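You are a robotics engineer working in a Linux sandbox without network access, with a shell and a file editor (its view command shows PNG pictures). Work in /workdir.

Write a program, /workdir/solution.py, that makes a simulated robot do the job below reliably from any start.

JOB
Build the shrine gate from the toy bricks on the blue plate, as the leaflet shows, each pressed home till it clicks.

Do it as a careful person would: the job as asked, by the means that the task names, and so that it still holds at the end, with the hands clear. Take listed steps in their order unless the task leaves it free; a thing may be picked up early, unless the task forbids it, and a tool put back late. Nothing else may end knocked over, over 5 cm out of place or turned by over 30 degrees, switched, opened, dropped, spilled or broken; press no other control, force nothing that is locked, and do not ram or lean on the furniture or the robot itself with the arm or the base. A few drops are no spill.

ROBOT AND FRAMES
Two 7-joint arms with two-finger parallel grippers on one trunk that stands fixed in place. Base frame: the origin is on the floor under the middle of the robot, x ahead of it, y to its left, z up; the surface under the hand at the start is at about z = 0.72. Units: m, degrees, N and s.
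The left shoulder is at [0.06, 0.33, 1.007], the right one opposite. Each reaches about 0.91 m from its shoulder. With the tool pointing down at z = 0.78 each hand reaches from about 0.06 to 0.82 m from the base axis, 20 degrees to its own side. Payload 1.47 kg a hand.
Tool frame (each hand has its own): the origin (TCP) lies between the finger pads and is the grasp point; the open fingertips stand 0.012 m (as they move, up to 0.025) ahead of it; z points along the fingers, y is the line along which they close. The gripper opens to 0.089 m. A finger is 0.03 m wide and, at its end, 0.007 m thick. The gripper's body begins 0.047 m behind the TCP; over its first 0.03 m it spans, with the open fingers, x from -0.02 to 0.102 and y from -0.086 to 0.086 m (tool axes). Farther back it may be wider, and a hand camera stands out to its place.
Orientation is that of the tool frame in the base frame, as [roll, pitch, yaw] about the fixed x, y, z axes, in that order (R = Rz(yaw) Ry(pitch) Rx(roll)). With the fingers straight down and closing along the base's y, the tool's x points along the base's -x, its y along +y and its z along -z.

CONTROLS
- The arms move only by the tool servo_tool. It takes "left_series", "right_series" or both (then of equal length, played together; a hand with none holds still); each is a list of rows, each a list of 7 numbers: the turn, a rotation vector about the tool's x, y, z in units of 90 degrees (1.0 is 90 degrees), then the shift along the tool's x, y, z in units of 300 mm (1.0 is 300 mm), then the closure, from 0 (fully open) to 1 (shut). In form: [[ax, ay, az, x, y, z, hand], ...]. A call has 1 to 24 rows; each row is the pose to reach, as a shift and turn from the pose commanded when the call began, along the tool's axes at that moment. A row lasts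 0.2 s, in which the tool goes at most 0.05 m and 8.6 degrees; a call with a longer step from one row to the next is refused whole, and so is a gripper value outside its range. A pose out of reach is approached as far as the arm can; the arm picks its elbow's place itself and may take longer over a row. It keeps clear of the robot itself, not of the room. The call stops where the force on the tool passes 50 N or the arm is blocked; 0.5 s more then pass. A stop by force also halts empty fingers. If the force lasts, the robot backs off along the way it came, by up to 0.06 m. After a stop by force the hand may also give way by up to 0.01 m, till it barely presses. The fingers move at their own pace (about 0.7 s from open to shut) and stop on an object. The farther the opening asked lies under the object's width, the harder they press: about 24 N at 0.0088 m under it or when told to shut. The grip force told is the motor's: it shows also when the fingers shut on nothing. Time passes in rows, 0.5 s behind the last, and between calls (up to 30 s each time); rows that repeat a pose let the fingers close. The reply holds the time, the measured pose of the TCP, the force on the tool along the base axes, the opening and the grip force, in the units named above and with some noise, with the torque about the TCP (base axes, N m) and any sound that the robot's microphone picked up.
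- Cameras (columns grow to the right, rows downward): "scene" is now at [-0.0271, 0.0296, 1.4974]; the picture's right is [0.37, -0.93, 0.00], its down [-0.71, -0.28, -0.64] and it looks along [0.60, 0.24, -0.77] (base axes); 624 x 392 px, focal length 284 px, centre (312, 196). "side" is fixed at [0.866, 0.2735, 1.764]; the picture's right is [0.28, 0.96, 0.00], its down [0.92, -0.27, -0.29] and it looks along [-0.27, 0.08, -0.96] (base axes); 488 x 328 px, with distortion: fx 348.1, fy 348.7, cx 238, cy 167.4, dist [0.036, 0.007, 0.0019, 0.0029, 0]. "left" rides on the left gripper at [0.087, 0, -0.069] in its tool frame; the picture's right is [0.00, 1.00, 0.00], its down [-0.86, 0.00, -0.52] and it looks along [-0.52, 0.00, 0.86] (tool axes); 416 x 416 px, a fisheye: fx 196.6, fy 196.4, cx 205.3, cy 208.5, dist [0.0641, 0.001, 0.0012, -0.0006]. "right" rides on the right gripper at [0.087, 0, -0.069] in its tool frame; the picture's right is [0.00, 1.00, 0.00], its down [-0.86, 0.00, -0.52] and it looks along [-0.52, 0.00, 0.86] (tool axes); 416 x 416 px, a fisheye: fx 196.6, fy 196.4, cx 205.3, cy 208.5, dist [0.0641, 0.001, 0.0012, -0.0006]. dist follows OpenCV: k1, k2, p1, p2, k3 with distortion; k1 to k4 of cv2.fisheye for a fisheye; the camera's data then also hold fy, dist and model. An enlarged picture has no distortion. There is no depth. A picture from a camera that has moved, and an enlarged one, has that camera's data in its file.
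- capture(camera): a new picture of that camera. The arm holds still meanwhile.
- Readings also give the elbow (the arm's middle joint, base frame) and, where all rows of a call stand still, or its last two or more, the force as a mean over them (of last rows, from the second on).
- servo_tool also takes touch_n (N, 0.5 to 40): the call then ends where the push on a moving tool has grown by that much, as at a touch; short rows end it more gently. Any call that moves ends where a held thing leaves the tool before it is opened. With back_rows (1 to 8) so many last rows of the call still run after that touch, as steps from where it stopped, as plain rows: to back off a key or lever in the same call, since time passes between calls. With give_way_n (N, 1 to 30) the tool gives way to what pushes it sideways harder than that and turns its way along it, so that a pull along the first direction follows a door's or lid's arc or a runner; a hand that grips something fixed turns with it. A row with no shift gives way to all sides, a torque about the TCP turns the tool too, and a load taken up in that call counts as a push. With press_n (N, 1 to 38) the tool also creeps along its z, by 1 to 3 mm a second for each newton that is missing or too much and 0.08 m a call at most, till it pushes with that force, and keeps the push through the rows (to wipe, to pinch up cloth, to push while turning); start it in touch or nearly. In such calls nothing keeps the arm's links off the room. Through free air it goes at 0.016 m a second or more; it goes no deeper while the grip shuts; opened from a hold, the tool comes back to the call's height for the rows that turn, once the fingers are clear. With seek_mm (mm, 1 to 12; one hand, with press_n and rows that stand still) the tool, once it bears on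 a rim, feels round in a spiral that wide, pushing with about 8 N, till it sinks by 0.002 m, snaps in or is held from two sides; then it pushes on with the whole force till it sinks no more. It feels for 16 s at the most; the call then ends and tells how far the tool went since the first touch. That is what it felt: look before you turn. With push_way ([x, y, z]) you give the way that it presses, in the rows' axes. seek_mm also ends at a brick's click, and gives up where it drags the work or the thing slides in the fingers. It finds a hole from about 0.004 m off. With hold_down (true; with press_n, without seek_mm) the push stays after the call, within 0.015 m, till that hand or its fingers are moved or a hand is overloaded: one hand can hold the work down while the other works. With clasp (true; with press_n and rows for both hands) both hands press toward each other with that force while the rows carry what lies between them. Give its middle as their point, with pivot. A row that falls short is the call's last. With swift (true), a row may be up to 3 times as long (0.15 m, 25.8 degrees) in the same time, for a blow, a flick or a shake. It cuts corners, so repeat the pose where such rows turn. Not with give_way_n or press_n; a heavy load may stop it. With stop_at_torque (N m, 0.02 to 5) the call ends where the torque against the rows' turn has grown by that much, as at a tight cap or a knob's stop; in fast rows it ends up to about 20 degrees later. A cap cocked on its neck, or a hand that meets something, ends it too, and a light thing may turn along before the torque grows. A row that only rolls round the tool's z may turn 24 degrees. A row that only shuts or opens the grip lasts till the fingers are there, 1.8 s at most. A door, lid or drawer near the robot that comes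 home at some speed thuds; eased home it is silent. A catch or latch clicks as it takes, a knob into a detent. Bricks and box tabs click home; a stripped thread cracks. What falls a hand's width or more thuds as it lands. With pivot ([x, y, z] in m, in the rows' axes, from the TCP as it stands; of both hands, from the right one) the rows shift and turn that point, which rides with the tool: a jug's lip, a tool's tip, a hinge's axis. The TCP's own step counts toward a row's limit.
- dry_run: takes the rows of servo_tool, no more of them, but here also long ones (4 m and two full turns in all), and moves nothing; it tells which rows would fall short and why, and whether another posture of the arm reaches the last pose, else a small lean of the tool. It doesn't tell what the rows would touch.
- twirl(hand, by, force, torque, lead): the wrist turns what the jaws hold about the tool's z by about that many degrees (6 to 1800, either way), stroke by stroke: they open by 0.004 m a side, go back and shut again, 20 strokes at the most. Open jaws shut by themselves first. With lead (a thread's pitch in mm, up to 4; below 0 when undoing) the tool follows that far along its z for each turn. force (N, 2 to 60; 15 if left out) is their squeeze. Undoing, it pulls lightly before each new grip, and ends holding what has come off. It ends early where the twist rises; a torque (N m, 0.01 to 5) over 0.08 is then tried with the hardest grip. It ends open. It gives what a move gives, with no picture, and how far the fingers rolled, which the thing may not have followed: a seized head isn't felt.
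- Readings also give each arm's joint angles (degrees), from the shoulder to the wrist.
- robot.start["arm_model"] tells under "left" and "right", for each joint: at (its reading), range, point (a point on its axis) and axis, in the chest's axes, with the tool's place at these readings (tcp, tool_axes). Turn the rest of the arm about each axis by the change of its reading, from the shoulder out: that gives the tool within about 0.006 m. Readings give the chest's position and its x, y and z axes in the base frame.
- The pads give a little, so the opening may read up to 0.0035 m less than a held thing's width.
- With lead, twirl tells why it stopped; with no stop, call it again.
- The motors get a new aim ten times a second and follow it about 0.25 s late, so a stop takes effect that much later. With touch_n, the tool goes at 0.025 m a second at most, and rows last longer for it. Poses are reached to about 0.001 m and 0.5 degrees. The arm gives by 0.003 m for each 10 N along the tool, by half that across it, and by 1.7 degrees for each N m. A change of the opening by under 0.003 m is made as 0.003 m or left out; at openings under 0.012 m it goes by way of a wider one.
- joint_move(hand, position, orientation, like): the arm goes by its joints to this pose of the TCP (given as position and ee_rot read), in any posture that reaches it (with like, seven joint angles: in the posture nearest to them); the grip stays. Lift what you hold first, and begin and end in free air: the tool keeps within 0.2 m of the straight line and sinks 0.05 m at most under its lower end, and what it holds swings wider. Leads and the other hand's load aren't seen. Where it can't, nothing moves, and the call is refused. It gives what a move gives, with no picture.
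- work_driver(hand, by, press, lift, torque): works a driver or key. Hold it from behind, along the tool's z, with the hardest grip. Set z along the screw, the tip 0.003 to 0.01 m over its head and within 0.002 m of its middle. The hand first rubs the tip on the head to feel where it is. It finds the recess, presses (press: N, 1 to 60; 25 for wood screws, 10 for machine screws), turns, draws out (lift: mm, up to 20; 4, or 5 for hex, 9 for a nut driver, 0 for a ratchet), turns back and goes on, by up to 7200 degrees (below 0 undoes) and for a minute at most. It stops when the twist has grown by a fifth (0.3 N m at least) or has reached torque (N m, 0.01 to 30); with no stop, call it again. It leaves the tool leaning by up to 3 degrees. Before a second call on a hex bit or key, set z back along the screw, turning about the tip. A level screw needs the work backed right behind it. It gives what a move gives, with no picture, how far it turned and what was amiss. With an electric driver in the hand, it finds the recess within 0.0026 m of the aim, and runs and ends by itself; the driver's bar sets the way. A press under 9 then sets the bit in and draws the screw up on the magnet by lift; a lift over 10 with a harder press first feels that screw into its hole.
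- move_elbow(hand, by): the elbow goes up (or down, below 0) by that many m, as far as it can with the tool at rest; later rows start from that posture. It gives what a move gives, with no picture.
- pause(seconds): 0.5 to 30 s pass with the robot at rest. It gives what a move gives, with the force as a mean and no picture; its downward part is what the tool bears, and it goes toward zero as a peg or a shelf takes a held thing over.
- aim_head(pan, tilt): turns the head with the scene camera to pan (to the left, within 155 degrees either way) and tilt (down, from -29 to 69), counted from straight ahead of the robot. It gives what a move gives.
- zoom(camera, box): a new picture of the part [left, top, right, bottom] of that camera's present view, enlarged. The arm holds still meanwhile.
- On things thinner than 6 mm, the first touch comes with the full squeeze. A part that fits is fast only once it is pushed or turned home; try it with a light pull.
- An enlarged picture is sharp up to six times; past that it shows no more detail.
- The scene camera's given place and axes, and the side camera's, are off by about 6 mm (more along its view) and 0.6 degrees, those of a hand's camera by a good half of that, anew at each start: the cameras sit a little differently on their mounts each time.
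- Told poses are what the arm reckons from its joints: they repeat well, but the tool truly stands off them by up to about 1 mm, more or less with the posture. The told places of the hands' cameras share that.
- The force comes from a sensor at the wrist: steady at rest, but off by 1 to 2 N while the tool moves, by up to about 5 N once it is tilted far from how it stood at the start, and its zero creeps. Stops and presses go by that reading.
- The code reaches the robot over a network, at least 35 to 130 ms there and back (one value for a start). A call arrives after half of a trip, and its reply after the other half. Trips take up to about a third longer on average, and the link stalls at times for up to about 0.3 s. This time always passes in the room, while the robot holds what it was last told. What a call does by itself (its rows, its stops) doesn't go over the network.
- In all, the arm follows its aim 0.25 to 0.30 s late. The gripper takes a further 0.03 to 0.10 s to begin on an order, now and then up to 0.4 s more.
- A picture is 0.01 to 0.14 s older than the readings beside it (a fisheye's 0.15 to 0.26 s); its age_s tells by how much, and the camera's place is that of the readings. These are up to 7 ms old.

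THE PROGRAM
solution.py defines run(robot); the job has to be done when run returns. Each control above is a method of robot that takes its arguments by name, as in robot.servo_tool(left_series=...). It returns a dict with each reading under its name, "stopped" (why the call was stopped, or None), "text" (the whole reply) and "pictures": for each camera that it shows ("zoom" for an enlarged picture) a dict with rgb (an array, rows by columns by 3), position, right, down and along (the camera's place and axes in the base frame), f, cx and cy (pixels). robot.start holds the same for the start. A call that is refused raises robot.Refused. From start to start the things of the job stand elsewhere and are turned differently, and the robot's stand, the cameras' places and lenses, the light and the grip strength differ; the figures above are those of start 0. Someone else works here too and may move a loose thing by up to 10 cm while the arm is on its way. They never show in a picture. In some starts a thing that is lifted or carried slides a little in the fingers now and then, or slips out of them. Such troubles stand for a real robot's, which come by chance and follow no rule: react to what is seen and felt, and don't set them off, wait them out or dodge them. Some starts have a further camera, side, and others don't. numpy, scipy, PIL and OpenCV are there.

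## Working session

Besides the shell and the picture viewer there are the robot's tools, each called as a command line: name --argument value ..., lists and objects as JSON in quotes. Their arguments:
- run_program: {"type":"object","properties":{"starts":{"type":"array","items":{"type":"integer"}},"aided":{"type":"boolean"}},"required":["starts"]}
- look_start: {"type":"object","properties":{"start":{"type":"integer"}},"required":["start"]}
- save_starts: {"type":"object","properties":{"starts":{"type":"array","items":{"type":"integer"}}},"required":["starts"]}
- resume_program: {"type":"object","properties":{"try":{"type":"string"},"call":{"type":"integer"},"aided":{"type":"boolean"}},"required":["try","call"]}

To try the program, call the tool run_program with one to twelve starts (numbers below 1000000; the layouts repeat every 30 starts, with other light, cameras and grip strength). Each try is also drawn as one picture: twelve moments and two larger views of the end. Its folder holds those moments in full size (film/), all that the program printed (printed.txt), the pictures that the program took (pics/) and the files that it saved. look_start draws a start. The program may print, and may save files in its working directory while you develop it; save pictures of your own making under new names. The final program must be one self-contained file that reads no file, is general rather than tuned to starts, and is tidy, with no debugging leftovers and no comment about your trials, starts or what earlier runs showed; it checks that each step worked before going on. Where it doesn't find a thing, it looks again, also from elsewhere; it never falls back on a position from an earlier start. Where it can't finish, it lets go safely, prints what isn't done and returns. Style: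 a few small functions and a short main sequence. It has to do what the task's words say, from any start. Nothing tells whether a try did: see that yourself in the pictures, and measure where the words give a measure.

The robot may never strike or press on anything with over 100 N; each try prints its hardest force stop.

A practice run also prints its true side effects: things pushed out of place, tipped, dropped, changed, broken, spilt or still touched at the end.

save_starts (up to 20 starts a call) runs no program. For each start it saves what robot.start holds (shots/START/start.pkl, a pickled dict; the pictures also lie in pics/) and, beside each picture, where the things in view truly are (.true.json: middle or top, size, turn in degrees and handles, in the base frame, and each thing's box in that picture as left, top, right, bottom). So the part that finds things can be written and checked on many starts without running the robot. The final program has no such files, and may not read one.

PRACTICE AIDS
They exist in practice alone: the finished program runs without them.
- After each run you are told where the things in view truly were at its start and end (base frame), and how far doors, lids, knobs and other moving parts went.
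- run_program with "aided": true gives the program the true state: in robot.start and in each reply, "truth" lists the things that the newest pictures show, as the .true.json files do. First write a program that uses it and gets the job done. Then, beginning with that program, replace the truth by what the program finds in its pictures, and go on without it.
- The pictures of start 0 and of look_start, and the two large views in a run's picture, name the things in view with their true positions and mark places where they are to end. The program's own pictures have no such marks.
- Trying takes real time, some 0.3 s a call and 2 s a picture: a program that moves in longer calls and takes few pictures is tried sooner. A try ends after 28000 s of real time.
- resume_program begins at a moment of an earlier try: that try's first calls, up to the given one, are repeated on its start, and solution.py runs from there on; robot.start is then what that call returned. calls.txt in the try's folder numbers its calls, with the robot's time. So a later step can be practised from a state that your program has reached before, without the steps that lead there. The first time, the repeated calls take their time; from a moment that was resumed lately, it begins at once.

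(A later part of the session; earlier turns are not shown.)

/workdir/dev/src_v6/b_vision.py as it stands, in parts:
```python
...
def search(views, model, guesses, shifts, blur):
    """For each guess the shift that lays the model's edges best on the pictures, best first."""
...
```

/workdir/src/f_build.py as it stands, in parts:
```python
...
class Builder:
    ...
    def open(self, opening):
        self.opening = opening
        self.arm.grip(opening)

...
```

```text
truly, at the end (base frame, m): blue base plate middle [0.655, 0.361, 0.725], turned 93.0 degrees; grey two-by-two brick middle [0.653, 0.393, 0.738], turned -87.0 degrees; grey two-by-two brick middle [0.656, 0.329, 0.738], turned 3.0 degrees; red two-by-two brick middle [0.656, 0.329, 0.802], turned 3.0 degrees; red two-by-two brick middle [0.653, 0.393, 0.802], turned 3.0 degrees; red two-by-two brick middle [0.653, 0.393, 0.757], turned 3.0 degrees; red two-by-two brick middle [0.656, 0.329, 0.777], turned -177.0 degrees; red two-by-eight building plate middle [0.655, 0.361, 0.789], turned -87.0 degrees; yellow two-by-two brick middle [0.655, 0.361, 0.802], turned -87.0 degrees; red two-by-two brick middle [0.656, 0.329, 0.757], turned -177.0 degrees; red two-by-two brick middle [0.653, 0.393, 0.776], turned -177.0 degrees; red two-by-eight brick middle [0.655, 0.361, 0.821], turned 93.0 degrees; black two-by-four brick middle [0.655, 0.362, 0.841], turned 93.0 degrees; black two-by-three sloped brick middle [0.652, 0.418, 0.84], turned 93.0 degrees; black two-by-three sloped brick middle [0.697, 0.117, 0.726], turned 132.0 degrees; toy mallet middle [0.248, -0.264, 0.859], turned 91.0 degrees
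,up[-0.42  0.   -0.91]) 76
   truly black two-by-three slo [0.696, 0.116, 0.726] 155
fallen 2832 black2x3slope(0.696,0.117,z0.737,up[-0.42  0.   -0.91]) 77
   truly black two-by-three slo [0.699, 0.113, 0.726] 155
fallen 2872 black2x3slope(0.694,0.120,z0.737,up[-0.42  0.   -0.91]) 74
   truly black two-by-three slo [0.697, 0.116, 0.726] 155
Setback: no black 2x3 slope is in sight that can be gripped.
  recover at 2872 step 13
fallen 2890 black2x3slope(0.693,0.120,z0.737,up[-0.41  0.01 -0.91]) 75
   truly black two-by-three slo [0.697, 0.116, 0.726] 155
fallen 2930 black2x3slope(0.695,0.118,z0.736,up[-0.42  0.01 -0.91]) 73
   truly black two-by-three slo [0.698, 0.114, 0.726] 155
fallen 2970 black2x3slope(0.692,0.122,z0.737,up[-0.41  0.01 -0.91]) 71
   truly black two-by-three slo [0.695, 0.118, 0.726] 155
fallen 3010 black2x3slope(0.695,0.119,z0.737,up[-0.42  0.01 -0.91]) 76
   truly black two-by-three slo [0.698, 0.116, 0.726] 155
fallen 3050 black2x3slope(0.695,0.119,z0.736,up[-0.42  0.01 -0.91]) 76
   truly black two-by-three slo [0.698, 0.115, 0.726] 155
fallen 3090 black2x3slope(0.694,0.119,z0.737,up[-0.41  0.01 -0.91]) 73
   truly black two-by-three slo [0.698, 0.115, 0.726] 155
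fallen 3130 black2x3slope(0.695,0.118,z0.737,up[-0.42  0.01 -0.91]) 74
   truly black two-by-three slo [0.698, 0.114, 0.726] 155
fallen 3170 black2x3slope(0.695,0.119,z0.736,up[-0.42  0.01 -0.91]) 71
   truly black two-by-three slo [0.698, 0.115, 0.726] 155
fallen 3208 black2x3slope(0.694,0.119,z0.737,up[-0.41  0.01 -0.91]) 72
   truly black two-by-three slo [0.697, 0.116, 0.726] 155
fallen 3248 black2x3slope(0.695,0.118,z0.737,up[-0.42  0.01 -0.91]) 73
   truly black two-by-three slo [0.698, 0.115, 0.726] 155
fallen 3288 black2x3slope(0.695,0.118,z0.737,up[-0.42  0.01 -0.91]) 76
   truly black two-by-three slo [0.698, 0.114, 0.726] 155
fallen 3328 black2x3slope(0.694,0.119,z0.737,up[-0.42  0.01 -0.91]) 74
   truly black two-by-three slo [0.698, 0.115, 0.726] 155
fallen 3368 black2x3slope(0.694,0.120,z0.737,up[-0.42  0.01 -0.91]) 75
   truly black two-by-three slo [0.697, 0.116, 0.726] 155
fallen 3408 black2x3slope(0.693,0.120,z0.737,up[-0.42  0.01 -0.91]) 74
   truly black two-by-three slo [0.696, 0.117, 0.726] 155
fallen 3448 black2x3slope(0.694,0.120,z0.737,up[-0.41  0.01 -0.91]) 74
   truly black two-by-three slo [0.697, 0.117, 0.726] 155
Setback: no black 2x3 slope is in sight that can be gripped.
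Not done (gave up after 10 tries). Still to be built in: black 2x3 slope.

start 253: the program ran to its end; ended at 1181 s after 639 calls; force stops 0; side effects: none; picture: runs/045_start253/film.png
truly, at the start (base frame, m): blue base plate middle [0.672, 0.382, 0.725], turned 99.0 degrees; grey two-by-two brick middle [0.546, 0.57, 0.732], turned -71.0 degrees; grey two-by-two brick middle [0.53, 0.043, 0.732], turned -108.0 degrees; red two-by-two brick middle [0.513, 0.418, 0.732], turned -88.0 degrees; red two-by-two brick middle [0.668, 0.667, 0.732], turned -85.0 degrees; red two-by-two brick middle [0.647, 0.249, 0.732], turned -122.0 degrees; red two-by-two brick middle [0.523, 0.172, 0.732], turned -119.0 degrees; red two-by-eight building plate middle [0.421, 0.203, 0.725], turned -92.0 degrees; yellow two-by-two brick middle [0.631, 0.556, 0.732], turned -88.0 degrees; red two-by-two brick middle [0.751, 0.424, 0.732], turned -98.0 degrees; red two-by-two brick middle [0.714, 0.544, 0.732], turned 92.0 degrees; red two-by-eight brick middle [0.688, 0.09, 0.732], turned 111.0 degrees; black two-by-four brick middle [0.531, 0.279, 0.732], turned -96.0 degrees; black two-by-three sloped brick middle [0.72, 0.222, 0.732], turned -123.0 degrees; black two-by-three sloped brick middle [0.783, 0.592, 0.732], turned 63.0 degrees; leaflet middle [0.349, 0.565, 0.853], turned 97.0 degrees
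truly, at the end (base frame, m): blue base plate middle [0.669, 0.382, 0.725], turned 100.0 degrees; grey two-by-two brick middle [0.664, 0.414, 0.738], turned -170.0 degrees; grey two-by-two brick middle [0.674, 0.351, 0.738], turned 10.0 degrees; red two-by-two brick middle [0.674, 0.351, 0.802], turned -171.0 degrees; red two-by-two brick middle [0.664, 0.414, 0.802], turned 10.0 degrees; red two-by-two brick middle [0.674, 0.351, 0.757], turned -170.0 degrees; red two-by-two brick middle [0.674, 0.351, 0.777], turned 10.0 degrees; red two-by-eight building plate middle [0.669, 0.382, 0.789], turned 100.0 degrees; yellow two-by-two brick middle [0.669, 0.382, 0.802], turned -170.0 degrees; red two-by-two brick middle [0.664, 0.414, 0.757], turned -170.0 degrees; red two-by-two brick middle [0.664, 0.414, 0.777], turned 10.0 degrees; red two-by-eight brick middle [0.669, 0.382, 0.821], turned 100.0 degrees; black two-by-four brick middle [0.669, 0.382, 0.841], turned -80.0 degrees; black two-by-three sloped brick middle [0.659, 0.437, 0.841], turned 100.0 degrees; black two-by-three sloped brick middle [0.678, 0.327, 0.841], turned -80.0 degrees; leaflet middle [0.349, 0.565, 0.853], turned 97.0 degrees
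DROP 5 191 tilted
Setback: the red 2x2 brick is not in the fingers.
  recover at 191 step 5
fallen 210 black2x4brick(0.531,0.279,84) 66
DROP 6 247 over the gate [-21.68   3.33]
Setback: the red 2x8 plate is not in the fingers.
  recover at 247 step 6
fallen 267 red2x8plate(0.592,0.364,z0.731,up[-0.   -0.01 -1.  ]) 66
   truly red two-by-eight build [0.592, 0.364, 0.725] 180
DROP 10 434 over the gate [24.19 13.1 ]
Setback: the red 2x8 brick is not in the fingers.
  recover at 434 step 10
fallen 454 black2x4brick(0.531,0.279,85) 68
tamp 10 513 True clicks False True
DROP 13 585 over the gate [ 23.41 -17.71]
Setback: the black 2x3 slope is not in the fingers.
  recover at 585 step 13
The shrine gate is built.

start 254: the program ran to its end; ended at 1388 s after 705 calls; force stops 0; side effects: none; picture: runs/045_start254/film.png
truly, at the start (base frame, m): blue base plate middle [0.69, 0.359, 0.725], turned 71.0 degrees; grey two-by-two brick middle [0.62, 0.563, 0.732], turned -115.0 degrees; grey two-by-two brick middle [0.65, -0.015, 0.732], turned -95.0 degrees; red two-by-two brick middle [0.544, 0.42, 0.732], turned -97.0 degrees; red two-by-two brick middle [0.584, 0.63, 0.732], turned -51.0 degrees; red two-by-two brick middle [0.577, 0.357, 0.732], turned -57.0 degrees; red two-by-two brick middle [0.526, 0.16, 0.732], turned -75.0 degrees; red two-by-eight building plate middle [0.433, 0.161, 0.725], turned -93.0 degrees; yellow two-by-two brick middle [0.478, 0.491, 0.732], turned -75.0 degrees; red two-by-two brick middle [0.793, 0.408, 0.732], turned -95.0 degrees; red two-by-two brick middle [0.696, 0.48, 0.732], turned 70.0 degrees; red two-by-eight brick middle [0.678, 0.125, 0.732], turned 96.0 degrees; black two-by-four brick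 middle [0.51, 0.28, 0.732], turned -113.0 degrees; black two-by-three sloped brick middle [0.601, 0.096, 0.732], turned -95.0 degrees; black two-by-three sloped brick middle [0.744, 0.586, 0.732], turned 91.0 degrees; leaflet middle [0.311, 0.514, 0.853], turned 88.0 degrees
truly, at the end (base frame, m): blue base plate middle [0.686, 0.357, 0.725], turned 71.0 degrees; grey two-by-two brick middle [0.696, 0.388, 0.738], turned -109.0 degrees; grey two-by-two brick middle [0.676, 0.327, 0.738], turned -19.0 degrees; red two-by-two brick middle [0.696, 0.388, 0.777], turned -18.0 degrees; red two-by-two brick middle [0.676, 0.327, 0.802], turned 161.0 degrees; red two-by-two brick middle [0.696, 0.388, 0.757], turned -18.0 degrees; red two-by-two brick middle [0.696, 0.388, 0.802], turned -19.0 degrees; red two-by-eight building plate middle [0.686, 0.358, 0.789], turned 71.0 degrees; yellow two-by-two brick middle [0.686, 0.358, 0.802], turned -19.0 degrees; red two-by-two brick middle [0.676, 0.327, 0.777], turned -19.0 degrees; red two-by-two brick middle [0.676, 0.327, 0.757], turned -19.0 degrees; red two-by-eight brick middle [0.686, 0.358, 0.821], turned 71.0 degrees; black two-by-four brick middle [0.686, 0.358, 0.841], turned 71.0 degrees; black two-by-three sloped brick middle [0.704, 0.411, 0.841], turned 71.0 degrees; black two-by-three sloped brick middle [0.668, 0.304, 0.841], turned -109.0 degrees; toy mallet middle [0.25, -0.264, 0.859], turned 90.0 degrees
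Setback: the red 2x2 brick is not where it was seen.
  recover at 27 step 0
DROP 5 202 tilted
Setback: the red 2x2 brick is not in the fingers.
  recover at 202 step 5
fallen 221 red2x2brick(0.479,0.649,z0.736,up[-1.   -0.01  0.  ]) 63
   truly red two-by-two brick [0.473, 0.639, 0.736] 90
fallen 230 black2x3slope(0.597,0.725,65) 69
   truly red two-by-two brick [0.473, 0.639, 0.736] 90
fallen 271 black2x3slope(0.597,0.725,65) 66
DROP 6 310 tilted
Setback: the red 2x8 plate is not in the fingers.
  recover at 310 step 6
fallen 329 red2x8plate(0.569,0.126,z0.736,up[-0. -1.  0.]) 60
   truly red two-by-eight build [0.57, 0.121, 0.736] 90
fallen 338 black2x3slope(0.602,0.096,-95) 60
   truly red two-by-eight build [0.57, 0.121, 0.736] 90
tamp 10 523 True clicks False True
DROP 11 538 over the gate [-27.88   7.61]
Setback: the black 2x4 brick is not in the fingers.
  recover at 538 step 11
fallen 557 black2x3slope(0.597,0.725,66) 66
DROP 12 599 over the gate [-2.63 -6.65]
Setback: the black 2x3 slope is not in the fingers.
  recover at 599 step 12
fallen 618 black2x3slope(0.820,0.486,z0.743,up[ 1.   -0.   -0.01]) 67
   truly black two-by-three slo [0.815, 0.475, 0.744] 90
The shrine gate is built.

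start 257: the program ran to its end; ended at 2558 s after 1304 calls; force stops 0; side effects: none; picture: runs/045_start257/film.png
truly, at the start (base frame, m): blue base plate middle [0.634, 0.365, 0.725], turned 89.0 degrees; grey two-by-two brick middle [0.723, 0.564, 0.732], turned -100.0 degrees; grey two-by-two brick middle [0.694, 0.133, 0.732], turned -86.0 degrees; red two-by-two brick middle [0.55, 0.415, 0.732], turned -81.0 degrees; red two-by-two brick middle [0.618, 0.574, 0.732], turned -87.0 degrees; red two-by-two brick middle [0.552, 0.354, 0.732], turned -77.0 degrees; red two-by-two brick middle [0.485, 0.253, 0.732], turned -112.0 degrees; red two-by-eight building plate middle [0.52, 0.082, 0.725], turned -87.0 degrees; yellow two-by-two brick middle [0.555, 0.503, 0.732], turned -91.0 degrees; red two-by-two brick middle [0.79, 0.42, 0.732], turned -89.0 degrees; red two-by-two brick middle [0.707, 0.39, 0.732], turned 61.0 degrees; red two-by-eight brick middle [0.794, 0.143, 0.732], turned 71.0 degrees; black two-by-four brick middle [0.637, 0.221, 0.732], turned -78.0 degrees; black two-by-three sloped brick middle [0.704, 0.208, 0.732], turned -89.0 degrees; black two-by-three sloped brick middle [0.806, 0.487, 0.732], turned 103.0 degrees; leaflet middle [0.41, 0.568, 0.853], turned 91.0 degrees
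truly, at the end (base frame, m): blue base plate middle [0.631, 0.353, 0.725], turned 89.0 degrees; grey two-by-two brick middle [0.63, 0.321, 0.738], turned 179.0 degrees; grey two-by-two brick middle [0.631, 0.385, 0.738], turned -1.0 degrees; red two-by-two brick middle [0.63, 0.321, 0.802], turned -1.0 degrees; red two-by-two brick middle [0.63, 0.321, 0.777], turned 179.0 degrees; red two-by-two brick middle [0.631, 0.385, 0.802], turned -1.0 degrees; red two-by-two brick middle [0.63, 0.321, 0.757], turned 179.0 degrees; red two-by-eight building plate middle [0.631, 0.353, 0.789], turned -91.0 degrees; yellow two-by-two brick middle [0.631, 0.353, 0.802], turned 179.0 degrees; red two-by-two brick middle [0.631, 0.385, 0.777], turned 89.0 degrees; red two-by-two brick middle [0.631, 0.385, 0.757], turned 179.0 degrees; red two-by-eight brick middle [0.631, 0.353, 0.821], turned 89.0 degrees; black two-by-four brick middle [0.631, 0.353, 0.841], turned -91.0 degrees; black two-by-three sloped brick middle [0.632, 0.409, 0.841], turned 89.0 degrees; black two-by-three sloped brick middle [0.63, 0.297, 0.841], turned -91.0 degrees; leaflet middle [0.36, 0.563, 0.853], turned 83.0 degrees
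0.220,102) 60
DROP 9 445 tilted
Setback: the red 2x2 brick is not in the fingers.
  recover at 445 step 9
fallen 465 red2x8brick(0.649,0.029,3) 63
   truly red two-by-two brick [0.751, 0.512, 0.736] 90
fallen 474 red2x2brick(0.745,0.502,z0.736,up[ 1. -0.  0.]) 66
   truly red two-by-two brick [0.751, 0.512, 0.736] 90
fallen 515 red2x8brick(0.649,0.029,3) 61
tamp 10 583 True clicks False True
DROP 11 598 tilted
Setback: the black 2x4 brick is not in the fingers.
  recover at 598 step 11
fallen 617 black2x3slope(0.594,-0.052,117) 59
   truly black two-by-four bric [0.603, 0.013, 0.736] 90
fallen 626 black2x4brick(0.607,0.002,z0.737,up[-0.    1.   -0.01]) 60
   truly black two-by-four bric [0.603, 0.013, 0.736] 90
miss 11 683
DROP 12 710 over the gate [ 10.41 -23.82]
Setback: the black 2x3 slope is not in the fingers.
  recover at 710 step 12
Setback: the black 2x3 slope is not where it was seen.
  recover at 724 step 12
fallen 745 black2x3slope(0.781,0.394,z0.736,up[-0.42 -0.   -0.91]) 68
   truly black two-by-three slo [0.786, 0.394, 0.726] 155
fallen 784 black2x3slope(0.703,0.157,z0.736,up[-0.43  0.   -0.9 ]) 68
   truly black two-by-three slo [0.708, 0.156, 0.726] 155
tamp 12 940 False clicks False False
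Setback: the black 2x3 slope has not clicked home.
  recover at 940 step 12
fallen 960 black2x3slope(0.627,0.425,z0.847,up[-0.48  0.01 -0.88]) 61
   truly red two-by-two brick [0.631, 0.328, 0.802] 1
   truly black two-by-three slo [0.627, 0.42, 0.837] 152
Setback: the left arm did not get where it should (stopped in row 4 (left hand): the held thing left the tool;
  recover at 977 step 12
fallen 998 black2x3slope(0.439,0.322,z0.736,up[-0.43  0.01 -0.9 ]) 64
   truly red two-by-two brick [0.631, 0.328, 0.802] 1
   truly black two-by-three slo [0.442, 0.318, 0.726] 155
Setback: the black 2x3 slope did not meet the studs of its seat.
  recover at 1046 step 12
Setback: the black 2x3 slope did not meet the studs of its seat.
  recover at 1080 step 12
tamp 12 1216 False clicks False False
Setback: the black 2x3 slope has not clicked home.
  recover at 1216 step 12
fallen 1236 black2x3slope(0.646,0.457,-112) 47
   truly red two-by-two brick [0.63, 0.32, 0.803] 1
   truly red two-by-two brick [0.632, 0.384, 0.802] 1
   truly yellow two-by-two bric [0.631, 0.352, 0.802] 1
   truly red two-by-eight brick [0.631, 0.352, 0.822] 1
   truly black two-by-four bric [0.631, 0.353, 0.841] 1
   truly black two-by-three slo [0.647, 0.456, 0.735] 9
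The shrine gate is built.

start 258: the program ran to its end; ended at 2841 s after 1278 calls; force stops 0; side effects: none; picture: runs/045_start258/film.png
truly, at the start (base frame, m): blue base plate middle [0.634, 0.348, 0.725], turned 88.0 degrees; grey two-by-two brick middle [0.673, 0.574, 0.732], turned -119.0 degrees; grey two-by-two brick middle [0.576, 0.033, 0.732], turned -112.0 degrees; red two-by-two brick middle [0.565, 0.408, 0.732], turned -96.0 degrees; red two-by-two brick middle [0.57, 0.644, 0.732], turned -49.0 degrees; red two-by-two brick middle [0.548, 0.294, 0.732], turned -73.0 degrees; red two-by-two brick middle [0.5, 0.21, 0.732], turned -94.0 degrees; red two-by-eight building plate middle [0.482, 0.096, 0.725], turned -124.0 degrees; yellow two-by-two brick middle [0.539, 0.477, 0.732], turned -60.0 degrees; red two-by-two brick middle [0.746, 0.443, 0.732], turned -87.0 degrees; red two-by-two brick middle [0.631, 0.492, 0.732], turned 97.0 degrees; red two-by-eight brick middle [0.751, 0.045, 0.732], turned 61.0 degrees; black two-by-four brick middle [0.621, 0.19, 0.732], turned -65.0 degrees; black two-by-three sloped brick middle [0.591, 0.11, 0.732], turned -72.0 degrees; black two-by-three sloped brick middle [0.796, 0.505, 0.732], turned 108.0 degrees; leaflet middle [0.334, 0.46, 0.853], turned 84.0 degrees
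truly, at the end (base frame, m): blue base plate middle [0.632, 0.349, 0.725], turned 88.0 degrees; grey two-by-two brick middle [0.633, 0.381, 0.738], turned -93.0 degrees; grey two-by-two brick middle [0.631, 0.317, 0.738], turned -2.0 degrees; red two-by-two brick middle [0.633, 0.381, 0.777], turned 178.0 degrees; red two-by-two brick middle [0.631, 0.317, 0.802], turned 178.0 degrees; red two-by-two brick middle [0.633, 0.381, 0.802], turned 87.0 degrees; red two-by-two brick middle [0.631, 0.317, 0.777], turned 178.0 degrees; red two-by-eight building plate middle [0.632, 0.349, 0.789], turned -92.0 degrees; yellow two-by-two brick middle [0.632, 0.349, 0.802], turned -2.0 degrees; red two-by-two brick middle [0.631, 0.317, 0.757], turned 178.0 degrees; red two-by-two brick middle [0.633, 0.381, 0.757], turned -3.0 degrees; red two-by-eight brick middle [0.632, 0.349, 0.821], turned 88.0 degrees; black two-by-four brick middle [0.632, 0.349, 0.841], turned -92.0 degrees; black two-by-three sloped brick middle [0.634, 0.405, 0.841], turned 87.0 degrees; black two-by-three sloped brick middle [0.63, 0.293, 0.841], turned -92.0 degrees; toy mallet middle [0.25, -0.264, 0.859], turned 90.0 degrees
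o brick [0.684, 0.577, 0.736] 90
fallen 497 red2x8brick(0.594,-0.060,24) 74
Setback: the left arm did not get where it should (stopped in row 3 (left hand): the held thing left the tool;
  recover at 504 step 5
fallen 523 red2x8brick(0.594,-0.060,24) 78
DROP 8 619 over the gate [-8.22 -6.07]
Setback: the red 2x2 brick is not in the fingers.
  recover at 619 step 8
fallen 638 red2x8brick(0.594,-0.060,24) 75
   truly red two-by-two brick [0.585, 0.481, 0.732] 180
Setback: the red 2x2 brick did not meet the studs of its seat.
  recover at 654 step 8
fallen 680 red2x8brick(0.594,-0.060,24) 77
   truly red two-by-two brick [0.669, 0.527, 0.732] 180
Setback: the red 2x2 brick is not where it was seen.
  recover at 683 step 8
fallen 702 red2x8brick(0.594,-0.060,24) 74
   truly red two-by-two brick [0.669, 0.527, 0.732] 180
fallen 711 red2x2brick(0.670,0.527,48) 56
   truly red two-by-two brick [0.669, 0.527, 0.732] 180
Setback: the red 2x2 brick is not where it was seen.
  recover at 716 step 8
fallen 735 red2x8brick(0.594,-0.060,24) 78
   truly red two-by-two brick [0.669, 0.527, 0.732] 180
fallen 744 red2x2brick(0.669,0.527,z0.743,up[ 0.  0. -1.]) 78
   truly red two-by-two brick [0.669, 0.527, 0.732] 180
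fallen 786 red2x2brick(0.659,0.595,z0.735,up[ 1.   -0.01  0.01]) 74
   truly red two-by-two brick [0.667, 0.604, 0.736] 90
fallen 828 red2x8brick(0.594,-0.060,24) 75
DROP 10 893 tilted
Setback: the red 2x8 brick is not in the fingers.
  recover at 893 step 10
fallen 912 red2x8brick(0.597,-0.112,z0.743,up[-0.  -0.8 -0.6]) 73
   truly red two-by-eight brick [0.606, -0.11, 0.737] 128
Setback: the red 2x8 brick is not where it was seen.
  recover at 961 step 10
fallen 980 red2x8brick(0.607,0.545,z0.743,up[ 0.   -0.01 -1.  ]) 75
   truly red two-by-eight brick [0.607, 0.545, 0.732] 180
Setback: the red 2x8 brick is not where it was seen.
  recover at 1008 step 10
fallen 1027 red2x8brick(0.663,0.598,z0.743,up[ 0.  0. -1.]) 78
Setback: the red 2x8 brick is not in the fingers.
  recover at 1047 step 10
fallen 1070 red2x8brick(0.589,0.687,z0.737,up[-0.   -1.   -0.01]) 74
   truly red two-by-eight brick [0.595, 0.678, 0.736] 90
fallen 1079 black2x3slope(0.589,0.723,156) 74
   truly red two-by-eight brick [0.595, 0.678, 0.736] 90
fallen 1120 red2x8brick(0.646,-0.009,-179) 76
tamp 10 1161 True clicks False True
Setback: the left arm did not get where it should (stopped in row 13 (left hand): the arm was blocked; the com
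  recover at 1229 step 13
The shrine gate is built.

start 259: the program ran to its end; ended at 1559 s after 757 calls; force stops 0; side effects: none; picture: runs/045_start259/film.png
truly, at the start (base frame, m): blue base plate middle [0.64, 0.325, 0.725], turned 92.0 degrees; grey two-by-two brick middle [0.651, 0.567, 0.732], turned -70.0 degrees; grey two-by-two brick middle [0.661, -0.014, 0.732], turned -128.0 degrees; red two-by-two brick middle [0.554, 0.409, 0.732], turned -91.0 degrees; red two-by-two brick middle [0.55, 0.618, 0.732], turned -68.0 degrees; red two-by-two brick middle [0.551, 0.36, 0.732], turned -97.0 degrees; red two-by-two brick middle [0.502, 0.197, 0.732], turned -99.0 degrees; red two-by-eight building plate middle [0.456, 0.074, 0.725], turned -92.0 degrees; yellow two-by-two brick middle [0.566, 0.476, 0.732], turned -92.0 degrees; red two-by-two brick middle [0.734, 0.413, 0.732], turned -122.0 degrees; red two-by-two brick middle [0.637, 0.494, 0.732], turned 71.0 degrees; red two-by-eight brick middle [0.752, 0.142, 0.732], turned 52.0 degrees; black two-by-four brick middle [0.554, 0.273, 0.732], turned -93.0 degrees; black two-by-three sloped brick middle [0.586, 0.093, 0.732], turned -63.0 degrees; black two-by-three sloped brick middle [0.741, 0.586, 0.732], turned 98.0 degrees; leaflet middle [0.359, 0.517, 0.853], turned 74.0 degrees
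truly, at the end (base frame, m): blue base plate middle [0.637, 0.321, 0.725], turned 94.0 degrees; grey two-by-two brick middle [0.635, 0.353, 0.738], turned -176.0 degrees; grey two-by-two brick middle [0.639, 0.289, 0.738], turned -176.0 degrees; red two-by-two brick middle [0.635, 0.353, 0.757], turned -176.0 degrees; red two-by-two brick middle [0.638, 0.289, 0.802], turned -176.0 degrees; red two-by-two brick middle [0.635, 0.353, 0.802], turned 94.0 degrees; red two-by-two brick middle [0.635, 0.353, 0.777], turned 3.0 degrees; red two-by-eight building plate middle [0.637, 0.321, 0.789], turned -86.0 degrees; yellow two-by-two brick middle [0.636, 0.321, 0.802], turned -176.0 degrees; red two-by-two brick middle [0.639, 0.289, 0.757], turned -176.0 degrees; red two-by-two brick middle [0.639, 0.289, 0.777], turned 94.0 degrees; red two-by-eight brick middle [0.636, 0.321, 0.821], turned 94.0 degrees; black two-by-four brick middle [0.636, 0.321, 0.841], turned -86.0 degrees; black two-by-three sloped brick middle [0.633, 0.377, 0.841], turned 94.0 degrees; black two-by-three sloped brick middle [0.64, 0.265, 0.841], turned -86.0 degrees; leaflet middle [0.359, 0.517, 0.853], turned 74.0 degrees
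fallen 29 red2x2brick(0.551,0.360,83) 70
fallen 38 red2x2brick(0.554,0.409,-1) 67
Setback: the red 2x2 brick is not where it was seen.
  recover at 42 step 0
DROP 4 195 over the gate [-21.81  -7.05]
Setback: the red 2x2 brick is not in the fingers.
  recover at 195 step 4
fallen 215 red2x2brick(0.551,0.302,z0.735,up[0.   1.   0.02]) 69
   truly red two-by-two brick [0.549, 0.312, 0.736] 90
fallen 224 black2x3slope(0.632,0.666,90) 70
   truly red two-by-two brick [0.549, 0.312, 0.736] 90
fallen 265 black2x3slope(0.632,0.667,90) 71
DROP 8 388 over the gate [ 5.81 16.45]
Setback: the red 2x2 brick is not in the fingers.
  recover at 388 step 8
fallen 407 red2x2brick(0.642,0.372,z0.794,up[0.01 0.   1.  ]) 66
   truly red two-by-two brick [0.642, 0.371, 0.806] 1
DROP 10 500 tilted
Setback: the red 2x8 brick is not in the fingers.
  recover at 500 step 10
fallen 519 red2x8brick(0.726,0.080,z0.736,up[ 0. -1. -0.]) 64
   truly red two-by-eight brick [0.719, 0.071, 0.736] 90
fallen 528 black2x3slope(0.632,0.667,90) 69
   truly red two-by-eight brick [0.719, 0.071, 0.736] 90
fallen 572 black2x3slope(0.632,0.666,90) 66
tamp 10 615 True clicks False True
DROP 12 658 over the gate [4.18 0.9 ]
Setback: the black 2x3 slope is not in the fingers.
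  recover at 658 step 12
fallen 677 black2x3slope(0.638,0.380,z0.833,up[-0.    0.01  1.  ]) 69
   truly black two-by-three slo [0.638, 0.38, 0.845] 1
The shrine gate is built.

start 262: the program ran to its end; ended at 4442 s after 1955 calls; force stops 0; side effects: none; picture: runs/045_start262/film.png
truly, at the start (base frame, m): blue base plate middle [0.676, 0.339, 0.725], turned 71.0 degrees; grey two-by-two brick middle [0.596, 0.578, 0.732], turned -94.0 degrees; grey two-by-two brick middle [0.695, 0.042, 0.732], turned -79.0 degrees; red two-by-two brick middle [0.555, 0.411, 0.732], turned -90.0 degrees; red two-by-two brick middle [0.582, 0.662, 0.732], turned -50.0 degrees; red two-by-two brick middle [0.576, 0.342, 0.732], turned -84.0 degrees; red two-by-two brick middle [0.645, 0.123, 0.732], turned -107.0 degrees; red two-by-eight building plate middle [0.481, 0.071, 0.725], turned -105.0 degrees; yellow two-by-two brick middle [0.544, 0.542, 0.732], turned -75.0 degrees; red two-by-two brick middle [0.736, 0.502, 0.732], turned -124.0 degrees; red two-by-two brick middle [0.649, 0.482, 0.732], turned 88.0 degrees; red two-by-eight brick middle [0.807, 0.135, 0.732], turned 104.0 degrees; black two-by-four brick middle [0.563, 0.264, 0.732], turned -88.0 degrees; black two-by-three sloped brick middle [0.679, 0.195, 0.732], turned -73.0 degrees; black two-by-three sloped brick middle [0.81, 0.47, 0.732], turned 51.0 degrees; leaflet middle [0.388, 0.395, 0.853], turned 92.0 degrees
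truly, at the end (base frame, m): blue base plate middle [0.673, 0.341, 0.725], turned 71.0 degrees; grey two-by-two brick middle [0.683, 0.371, 0.738], turned 161.0 degrees; grey two-by-two brick middle [0.662, 0.31, 0.738], turned -19.0 degrees; red two-by-two brick middle [0.683, 0.371, 0.777], turned 161.0 degrees; red two-by-two brick middle [0.683, 0.371, 0.802], turned -19.0 degrees; red two-by-two brick middle [0.683, 0.371, 0.757], turned -19.0 degrees; red two-by-two brick middle [0.662, 0.31, 0.777], turned -19.0 degrees; red two-by-eight building plate middle [0.673, 0.341, 0.789], turned -109.0 degrees; yellow two-by-two brick middle [0.673, 0.341, 0.802], turned -19.0 degrees; red two-by-two brick middle [0.662, 0.31, 0.802], turned 71.0 degrees; red two-by-two brick middle [0.662, 0.31, 0.757], turned 161.0 degrees; red two-by-eight brick middle [0.673, 0.341, 0.821], turned 71.0 degrees; black two-by-four brick middle [0.673, 0.341, 0.841], turned 71.0 degrees; black two-by-three sloped brick middle [0.698, 0.111, 0.726], turned -141.0 degrees; black two-by-three sloped brick middle [0.691, 0.394, 0.841], turned 71.0 degrees; leaflet middle [0.386, 0.395, 0.853], turned 93.0 degrees
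]) 79
   truly black two-by-three slo [0.667, 0.109, 0.726] 155
fallen 1351 black2x3slope(0.665,0.106,z0.736,up[-0.42  0.   -0.91]) 77
   truly black two-by-three slo [0.669, 0.111, 0.726] 155
fallen 1391 black2x3slope(0.665,0.106,z0.737,up[-0.42  0.   -0.91]) 77
   truly black two-by-three slo [0.668, 0.11, 0.726] 155
fallen 1429 black2x3slope(0.666,0.106,z0.737,up[-0.42  0.01 -0.91]) 74
   truly black two-by-three slo [0.669, 0.11, 0.726] 155
fallen 1469 black2x3slope(0.663,0.104,z0.737,up[-0.42  0.01 -0.91]) 79
   truly black two-by-three slo [0.667, 0.108, 0.726] 155
fallen 1509 black2x3slope(0.665,0.106,z0.737,up[-0.42  0.01 -0.91]) 76
   truly black two-by-three slo [0.668, 0.11, 0.726] 155
Setback: no black 2x3 slope is in sight that can be gripped.
  recover at 1509 step 13
fallen 1527 black2x3slope(0.665,0.106,z0.737,up[-0.42  0.   -0.91]) 77
   truly black two-by-three slo [0.668, 0.11, 0.726] 155
fallen 1567 black2x3slope(0.664,0.106,z0.737,up[-0.42  0.   -0.91]) 77
   truly black two-by-three slo [0.668, 0.11, 0.726] 155
fallen 1607 black2x3slope(0.664,0.106,z0.737,up[-0.42  0.   -0.91]) 81
   truly black two-by-three slo [0.668, 0.11, 0.726] 155
fallen 1645 black2x3slope(0.665,0.106,z0.737,up[-0.42  0.   -0.91]) 80
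   truly black two-by-three slo [0.669, 0.11, 0.726] 155
Setback: the black 2x3 slope is not where it was seen.
  recover at 1679 step 13
fallen 1698 black2x3slope(0.682,0.097,z0.737,up[-0.43  0.02 -0.9 ]) 66
   truly black two-by-three slo [0.685, 0.102, 0.726] 155
fallen 1736 black2x3slope(0.682,0.097,z0.737,up[-0.42  0.   -0.91]) 78
   truly black two-by-three slo [0.686, 0.101, 0.726] 155
fallen 1776 black2x3slope(0.684,0.099,z0.736,up[-0.42  0.02 -0.91]) 71
   truly black two-by-three slo [0.687, 0.103, 0.726] 155
fallen 1814 black2x3slope(0.682,0.098,z0.737,up[-0.42  0.   -0.91]) 78
   truly black two-by-three slo [0.686, 0.102, 0.726] 155
fallen 1854 black2x3slope(0.683,0.097,z0.737,up[-0.42  0.   -0.91]) 80
   truly black two-by-three slo [0.686, 0.102, 0.726] 155
fallen 1892 black2x3slope(0.682,0.098,z0.737,up[-0.42  0.   -0.91]) 72
   truly black two-by-three slo [0.686, 0.103, 0.726] 155
Setback: the black 2x3 slope is not where it was seen.
  recover at 1928 step 13
fallen 1947 black2x3slope(0.417,-0.008,z0.757,up[-0.78  0.05  0.63]) 58
   truly black two-by-three slo [0.698, 0.111, 0.726] 155
Setback: the black 2x3 slope is not where it was seen.
Not done (gave up after 10 tries). Still to be built in: black 2x3 slope.

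start 263: the program ran to its end; ended at 8067 s after 3106 calls; force stops 0; side effects: none; picture: runs/045_start263/film.png
truly, at the start (base frame, m): blue base plate middle [0.632, 0.303, 0.725], turned 85.0 degrees; grey two-by-two brick middle [0.741, 0.533, 0.732], turned -101.0 degrees; grey two-by-two brick middle [0.57, 0.013, 0.732], turned -82.0 degrees; red two-by-two brick middle [0.584, 0.428, 0.732], turned -75.0 degrees; red two-by-two brick middle [0.69, 0.636, 0.732], turned -94.0 degrees; red two-by-two brick middle [0.523, 0.357, 0.732], turned -89.0 degrees; red two-by-two brick middle [0.592, 0.138, 0.732], turned -68.0 degrees; red two-by-eight building plate middle [0.454, 0.19, 0.725], turned -84.0 degrees; yellow two-by-two brick middle [0.543, 0.519, 0.732], turned -97.0 degrees; red two-by-two brick middle [0.763, 0.474, 0.732], turned -87.0 degrees; red two-by-two brick middle [0.507, 0.432, 0.732], turned 72.0 degrees; red two-by-eight brick middle [0.709, 0.028, 0.732], turned 126.0 degrees; black two-by-four brick middle [0.516, 0.292, 0.732], turned -90.0 degrees; black two-by-three sloped brick middle [0.712, 0.146, 0.732], turned -74.0 degrees; black two-by-three sloped brick middle [0.812, 0.545, 0.732], turned 105.0 degrees; leaflet middle [0.318, 0.557, 0.853], turned 91.0 degrees
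truly, at the end (base frame, m): blue base plate middle [0.629, 0.301, 0.725], turned 86.0 degrees; grey two-by-two brick middle [0.627, 0.269, 0.738], turned -93.0 degrees; grey two-by-two brick middle [0.631, 0.333, 0.738], turned -4.0 degrees; red two-by-two brick middle [0.631, 0.333, 0.757], turned -4.0 degrees; red two-by-two brick middle [0.627, 0.269, 0.802], turned 177.0 degrees; red two-by-two brick middle [0.631, 0.333, 0.776], turned -93.0 degrees; red two-by-two brick middle [0.627, 0.269, 0.776], turned 177.0 degrees; red two-by-eight building plate middle [0.629, 0.301, 0.789], turned -93.0 degrees; yellow two-by-two brick middle [0.629, 0.301, 0.802], turned 177.0 degrees; red two-by-two brick middle [0.631, 0.333, 0.802], turned 177.0 degrees; red two-by-two brick middle [0.627, 0.269, 0.757], turned -3.0 degrees; red two-by-eight brick middle [0.629, 0.301, 0.821], turned 87.0 degrees; black two-by-four brick middle [0.629, 0.301, 0.841], turned -93.0 degrees; black two-by-three sloped brick middle [0.676, 0.056, 0.726], turned 155.0 degrees; black two-by-three sloped brick middle [0.632, 0.357, 0.841], turned 87.0 degrees
6] 155
   truly black two-by-three slo [0.632, 0.357, 0.841] 1
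fallen 2720 black2x3slope(0.672,0.057,z0.737,up[-0.42  0.01 -0.91]) 68
   truly black two-by-three slo [0.676, 0.056, 0.726] 155
   truly black two-by-three slo [0.632, 0.357, 0.841] 1
fallen 2756 black2x3slope(0.672,0.058,z0.737,up[-0.42  0.01 -0.91]) 73
   truly black two-by-three slo [0.676, 0.056, 0.726] 155
   truly black two-by-three slo [0.632, 0.357, 0.841] 1
Setback: no black 2x3 slope is in sight that can be gripped.
  recover at 2756 step 13
fallen 2774 black2x3slope(0.672,0.058,z0.737,up[-0.42  0.01 -0.91]) 75
   truly black two-by-three slo [0.676, 0.056, 0.726] 155
   truly black two-by-three slo [0.632, 0.357, 0.841] 1
fallen 2810 black2x3slope(0.671,0.058,z0.737,up[-0.43  0.   -0.9 ]) 78
   truly black two-by-three slo [0.675, 0.056, 0.726] 155
   truly black two-by-three slo [0.632, 0.357, 0.841] 1
fallen 2846 black2x3slope(0.671,0.059,z0.737,up[-0.43  0.   -0.9 ]) 76
   truly black two-by-three slo [0.675, 0.057, 0.726] 155
   truly black two-by-three slo [0.632, 0.357, 0.841] 1
fallen 2882 black2x3slope(0.671,0.058,z0.737,up[-0.42  0.   -0.91]) 75
   truly black two-by-three slo [0.675, 0.056, 0.726] 155
   truly black two-by-three slo [0.632, 0.357, 0.841] 1
fallen 2918 black2x3slope(0.672,0.057,z0.737,up[-0.42  0.   -0.91]) 74
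   truly black two-by-three slo [0.676, 0.056, 0.726] 155
   truly black two-by-three slo [0.632, 0.357, 0.841] 1
fallen 2954 black2x3slope(0.671,0.058,z0.737,up[-0.42  0.   -0.91]) 74
   truly black two-by-three slo [0.676, 0.056, 0.726] 155
   truly black two-by-three slo [0.632, 0.357, 0.841] 1
fallen 2990 black2x3slope(0.670,0.058,z0.737,up[-0.43  0.   -0.9 ]) 77
   truly black two-by-three slo [0.674, 0.057, 0.726] 155
   truly black two-by-three slo [0.632, 0.357, 0.841] 1
fallen 3026 black2x3slope(0.672,0.058,z0.737,up[-0.43  0.   -0.9 ]) 76
   truly black two-by-three slo [0.676, 0.057, 0.726] 155
   truly black two-by-three slo [0.632, 0.357, 0.841] 1
fallen 3062 black2x3slope(0.672,0.057,z0.737,up[-0.43  0.   -0.9 ]) 75
   truly black two-by-three slo [0.677, 0.056, 0.726] 155
   truly black two-by-three slo [0.632, 0.357, 0.841] 1
fallen 3098 black2x3slope(0.393,-0.039,z0.727,up[-0.01  0.77  0.64]) 53
   truly black two-by-three slo [0.676, 0.056, 0.726] 155
   truly black two-by-three slo [0.632, 0.357, 0.841] 1
Setback: the black 2x3 slope is not where it was seen.
Not done (gave up after 10 tries). Still to be built in: black 2x3 slope.
```

```bash
cd /workdir; n=$(grep -n "^DROP 1[23]" runs/045_start252/dbg.txt | cut -d: -f1); sed -n "$n,$((n+48))p" runs/045_start252/dbg.txt | grep -v "find_base\|trace_of" | cut -c1-210; sed -n 95,150p src/a_models.py
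```

```text
DROP 13 746 over the gate [16.06 17.29]
Setback: the black 2x3 slope is not in the fingers.
  recover at 746 step 13
[749 1495s]      z=1.0302  F [0.1, -0.7, -0.1] w 0.0888  
[757 1502s] find_pieces  [43] cpu 2.3
fallen 766 black2x3slope(0.635,0.290,z0.744,up[ 0.    0.02 -1.  ]) 69
[766 1521s] add_stray True 69 [] cpu 33.5
   truly black two-by-three slo [0.634, 0.29, 0.732] 180
[766 1521s] ==== STEP 13 black 2x3 slope
[766 1521s] PICK black2x3slope(0.635,0.290,z0.744,up[ 0.    0.02 -1.  ]) polar [577.4   -5.35 756.68 -82.31  24.92   2.43] open 0.042
[767 1552s]      z=1.0297  F [-0.1, -0.4, -0.3] w 0.042  
[773 1564s]     4 z=0.7564  F [0.0, -0.2, -0.4] w 0.042  
[774 1565s]      z=0.7568  F [0.0, -0.7, 0.4] w 0.0316  
[775 1567s] pick w 0.0316 [87, 'P88'] cpu 0.5
[792 1594s]     3.5 z=0.7568  F [-0.9, -0.2, 2.8] w 0.0316  
[793 1595s]      z=0.7548  F [-0.7, -0.7, -0.3] w 0.042  
[794 1596s] put_down [668.4  160.39] polar [580.91 -12.79 775.9  -32.51 -34.34 -54.96] [] cpu 0.5
[798 1609s]      z=1.0300  F [0.2, -0.5, -0.5] w 0.0888  
[806 1616s] find_pieces black2x3slope(0.680,0.149,133) [35, 52] cpu 3.0
[806 1616s] PICK black2x3slope(0.680,0.149,133) polar [640.52 -16.04 748.67 -30.56   0.     0.  ] open 0.042
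[807 1627s]      z=1.0299  F [-0.1, -0.9, -0.1] w 0.0416  
[811 1634s] pick FAILED the black 2x3 slope is not where it was seen [41, 'P43']
Setback: the black 2x3 slope is not where it was seen.
  recover at 811 step 13
[813 1640s]      z=1.0701  F [0.5, -0.7, -0.1] w 0.0888  
[821 1648s] find_pieces  [37, 54] cpu 2.7
fallen 830 black2x3slope(0.676,0.152,z0.737,up[-0.42 -0.   -0.91]) 76
[830 1669s] add_stray True 76 [] cpu 34.5
   truly black two-by-three slo [0.679, 0.149, 0.726] 155
[830 1669s] ==== STEP 13 black 2x3 slope
[830 1669s] PICK black2x3slope(0.676,0.152,z0.737,up[-0.42 -0.   -0.91]) polar [648.4  -16.46 746.79 -29.32  -2.56  -4.39] open 0.042
[831 1700s]      z=1.0711  F [0.3, -0.4, -0.2] w 0.0424  
[835 1708s]     4 z=0.7470  F [0.1, -0.5, -0.4] w 0.0424  
[836 1709s]      z=0.7468  F [0.1, -0.5, -0.2] w 0.0316  
[837 1710s] pick w 0.0316 [86, 'P86'] cpu 0.3
[846 1726s]     3.5 z=0.7559  F [0.3, -0.8, 0.1] w 0.0316  the force on the tool 
[847 1727s]      z=0.7558  F [0.4, -0.7, -0.6] w 0.0416  
[848 1729s] put_down [671.89 128.71] polar [600.2  -15.81 775.9  -32.13 -34.98 -56.08] [] cpu 0.3
[852 1740s]      z=1.0699  F [0.3, -0.6, -0.3] w 0.0888  
[860 1749s] find_pieces black2x3slope(0.679,0.122,133) [38, 55] cpu 2.8
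[860 1749s] PICK black2x3slope(0.679,0.122,133) polar [648.26 -18.33 748.67 -29.02   0.     0.  ] open 0.042
        return Model(apply(matrix, self.points), self.tangents @ matrix[:3, :3].T,
                     self.straight, [planes @ back for planes in self.solids])

    def __add__(self, other):
        return Model(np.r_[self.points, other.points], np.r_[self.tangents, other.tangents],
                     np.r_[self.straight, other.straight], self.solids + other.solids)


def lines(segments, spacing=0.002, solids=()):
    points, tangents = [], []
    for start, end in np.array(segments):
        count = max(1, int(norm(end - start) / spacing))
        points += [start + (end - start) * (k + 0.5) / count for k in range(count)]
        tangents += [(end - start) / norm(end - start)] * count
    return Model(np.array(points), np.array(tangents), np.ones(len(points), bool), list(solids))


def prism(profile, low, high, spacing=0.002):
    """A convex x-z profile (counter-clockwise) drawn out along y from low to high."""
    segments, planes = [], [(0, -1, 0, low), (0, 1, 0, -high)]
    for (x0, z0), (x1, z1) in zip(profile, profile[1:] + profile[:1]):
        segments += [((x0, y, z0), (x1, y, z1)) for y in (low, high)] + [((x0, low, z0), (x0, high, z0))]
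        normal = np.array([z1 - z0, 0, x0 - x1]) / np.hypot(z1 - z0, x0 - x1)
        planes.append((*normal, -normal @ (x0, 0, z0)))
    return lines(segments, spacing, [np.array(planes)])


def block(xs, ys, zs, spacing=0.002):
    return prism([(xs[0], zs[0]), (xs[1], zs[0]), (xs[1], zs[1]), (xs[0], zs[1])], *ys, spacing)


def rings(centres, radii):
    angles = (np.arange(12) + 0.5) * np.pi / 6
    out = np.c_[np.cos(angles), np.sin(angles), 0 * angles]
    points = np.concatenate([centre + radius * out for centre in centres for radius in radii])
    tangents = np.tile(np.cross((0, 0, 1), out), (len(centres) * len(radii), 1))
    return Model(points, tangents, np.zeros(len(points), bool), [])


class Kind:
    """A sort of piece. Its origin is the middle of its underside; a slope falls toward +x."""

    def __init__(self, name, colour, long, wide, height, sloped=False):
        self.name, self.colour, self.height, self.sloped = name, colour, height, sloped
        self.length, self.width = long * PITCH, wide * PITCH
        self.size = np.array([self.length, self.width, height + STUD])
        self.symmetry = 1 if sloped else 4 if long == wide else 2
        x, y = self.length / 2 - ROUNDING, self.width / 2 - ROUNDING
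        top = [(x, PLATE), (PITCH - x, height)] if sloped else [(x, height)]
        columns, rows = ((np.arange(count) - (count - 1) / 2) * PITCH for count in (long, wide))
        studs = rings(grid(columns[:1] if sloped else columns, rows, [height + STUD]), STUD_RINGS)
        tubes = rings(grid(columns[1:] - PITCH / 2, rows[1:] - PITCH / 2, [0]), TUBE_RINGS)
        rim = (self.size / 2 - WALL) * [(1, 1, 0), (-1, 1, 0), (-1, -1, 0), (1, -1, 0), (1, 1, 0)]
        self.model = prism([(-x, 0), (x, 0), *top, (-x, height)], -y, y) + studs + tubes + lines([*zip(rim, rim[1:])])
```

```bash
cd /workdir; python3 - <<'E'
import re,glob,collections
d=collections.defaultdict(list)
for f in glob.glob('runs/0[34]*/dbg.txt')+glob.glob('runs/027*/dbg.txt'):
    kind=None
    for l in open(f):
        m=re.search(r'PICK (\w+)\(([^)]*)\)',l)
        if m: kind=m.group(1)+('*' if 'up' in m.group(2) else '')
        m=re.search(r'\[(\d+) \d+s\] pick (w|FAILED).*\[(\d+), \'P(\d+)\'\]',l)
        if m and not kind.endswith('*'): d[kind].append((int(m.group(4)),f[5:-8],m.group(1)))
for k,v in d.items():
    v.sort(); print(k,len(v),'median',v[len(v)//2][0],[f'{a}:{b[:3]}_{b[9:]}@{c}' if a>=50 and a<68 else a for a,b,c in v if 44<a<76])
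E
grep -B7 -A3 "arm was blocked" runs/045_start258/dbg.txt | cut -c1-170 | head -14; cat dev/t32.py; timeout 200 python3 dev/t32.py '045_start257' | cut -c1-300
```

```text
red2x2brick 340 median 86 [46, 49, '50:045_258@645', 74]
grey2x2brick 96 median 86 []
red2x8plate 59 median 89 [73]
yellow2x2brick 46 median 87 []
red2x8brick 74 median 87 [45, 73, 74]
black2x4brick 49 median 87 []
black2x3slope 165 median 75 [45, 45, 45, 45, 45, 46, 47, 47, 47, 47, 47, 48, 48, 48, 48, 48, 49, 49, 49, 49, '50:045_262@737', '51:045_249@856', '51:045_249@892', '51:045_257@1244', '51:045_262@771', '51:045_262@916', '52:045_249@766', '52:045_257@1106', '53:045_257@1072', '54:045_257@1039', '59:045_242@770', '59:045_257@820', '67:027_147@427', '67:027_149@441', 68, 68, 69, 69, 69, 70, 70, 71, 71, 71, 71, 71, 72, 72, 72, 72, 72, 72, 73, 73, 73, 73, 73, 73, 73, 74, 74, 74, 74, 74, 74, 74, 74, 74, 74, 74, 74, 75, 75, 75, 75, 75, 75, 75, 75, 75, 75, 75]
[1218 2720s]      z=0.8608  F [-0.4, -0.2, 1.0] w 0.0424  
[1219 2722s] ==== STEP 13 black 2x3 slope
[1219 2722s] PICK black2x3slope(0.590,0.724,156) polar [656.93  37.07 748.67 -61.11   0.     0.  ] open 0.042
[1220 2722s]      z=0.9057  F [-0.4, -0.4, 0.9] w 0.0424  
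[1225 2733s]     4 z=0.7484  F [-0.4, -0.3, 1.2] w 0.0424  
[1226 2734s]      z=0.7482  F [-0.3, -0.4, 1.1] w 0.0316  
[1227 2735s] pick w 0.0316 [76, 'P76'] cpu 0.5
[1229 2742s]      z=0.8686  F [-1.2, 1.1, 1.9] w 0.0316  the arm was blocked;  
Setback: the left arm did not get where it should (stopped in row 13 (left hand): the arm was blocked; the commanded pose is now the measured one).
  recover at 1229 step 13
[1235 2762s]     3.5 z=0.7526  F [-0.3, -0.7, 1.6] w 0.0316  the force on the tool 
[1236 2763s]      z=0.7525  F [-0.3, -0.7, 1.2] w 0.0424  
"""leaflet displacement and nearest approach of the true arm line to the leaflet's top edge"""
from rep import *
import glob,os
for d in sorted(sum((glob.glob('/workdir/runs/'+a) for a in sys.argv[1:]),[])):
    R=Run(os.path.basename(d));L=[(i,t) for i,r in enumerate([R.start]+[r for _,_,r in R.log]) if r.get('pictures') for t in r.get('truth') or [] if 'leaf' in t['name']]
    if not L: print(d[-3:],'no leaflet');continue
    t=L[0][1];M=level(*t['centre'][:2],0,t['yaw']*DEG);edge=apply(M,np.c_[np.linspace(-.21,.21,43),np.full(43,.088),np.full(43,.985)])
    mv=[(i,np.linalg.norm(np.subtract(u['centre'],t['centre']))) for i,u in L];best=[]
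    for i,(n,k,r) in enumerate(R.log):
        if n=='servo_tool' and R.states[i]['base'] is not None:
            e=np.array(r['left_elbow']);up=np.linspace(SHOULDER,e,20);D=norm(up[:,None]-edge,axis=2).min(1)
            best.append((D.min(),D.argmin(),norm(edge-e,axis=1).min(),e[2],forearm(T(r))[0,2],i+1))
    print(d[-3:],'moved %.0f'%(max(m for _,m in mv)*1e3),'first',next((i for i,m in mv if m>.002),None),'upper arm %.3f at %d/19, elbow %.3f z%.3f model %.3f call %d'%min(best),'| min elbow dist %.3f'%min(b[2] for b in best))
257 moved 50 first 180 upper arm 0.093 at 16/19, elbow 0.104 z1.087 model 1.088 call 170 | min elbow dist 0.100
```

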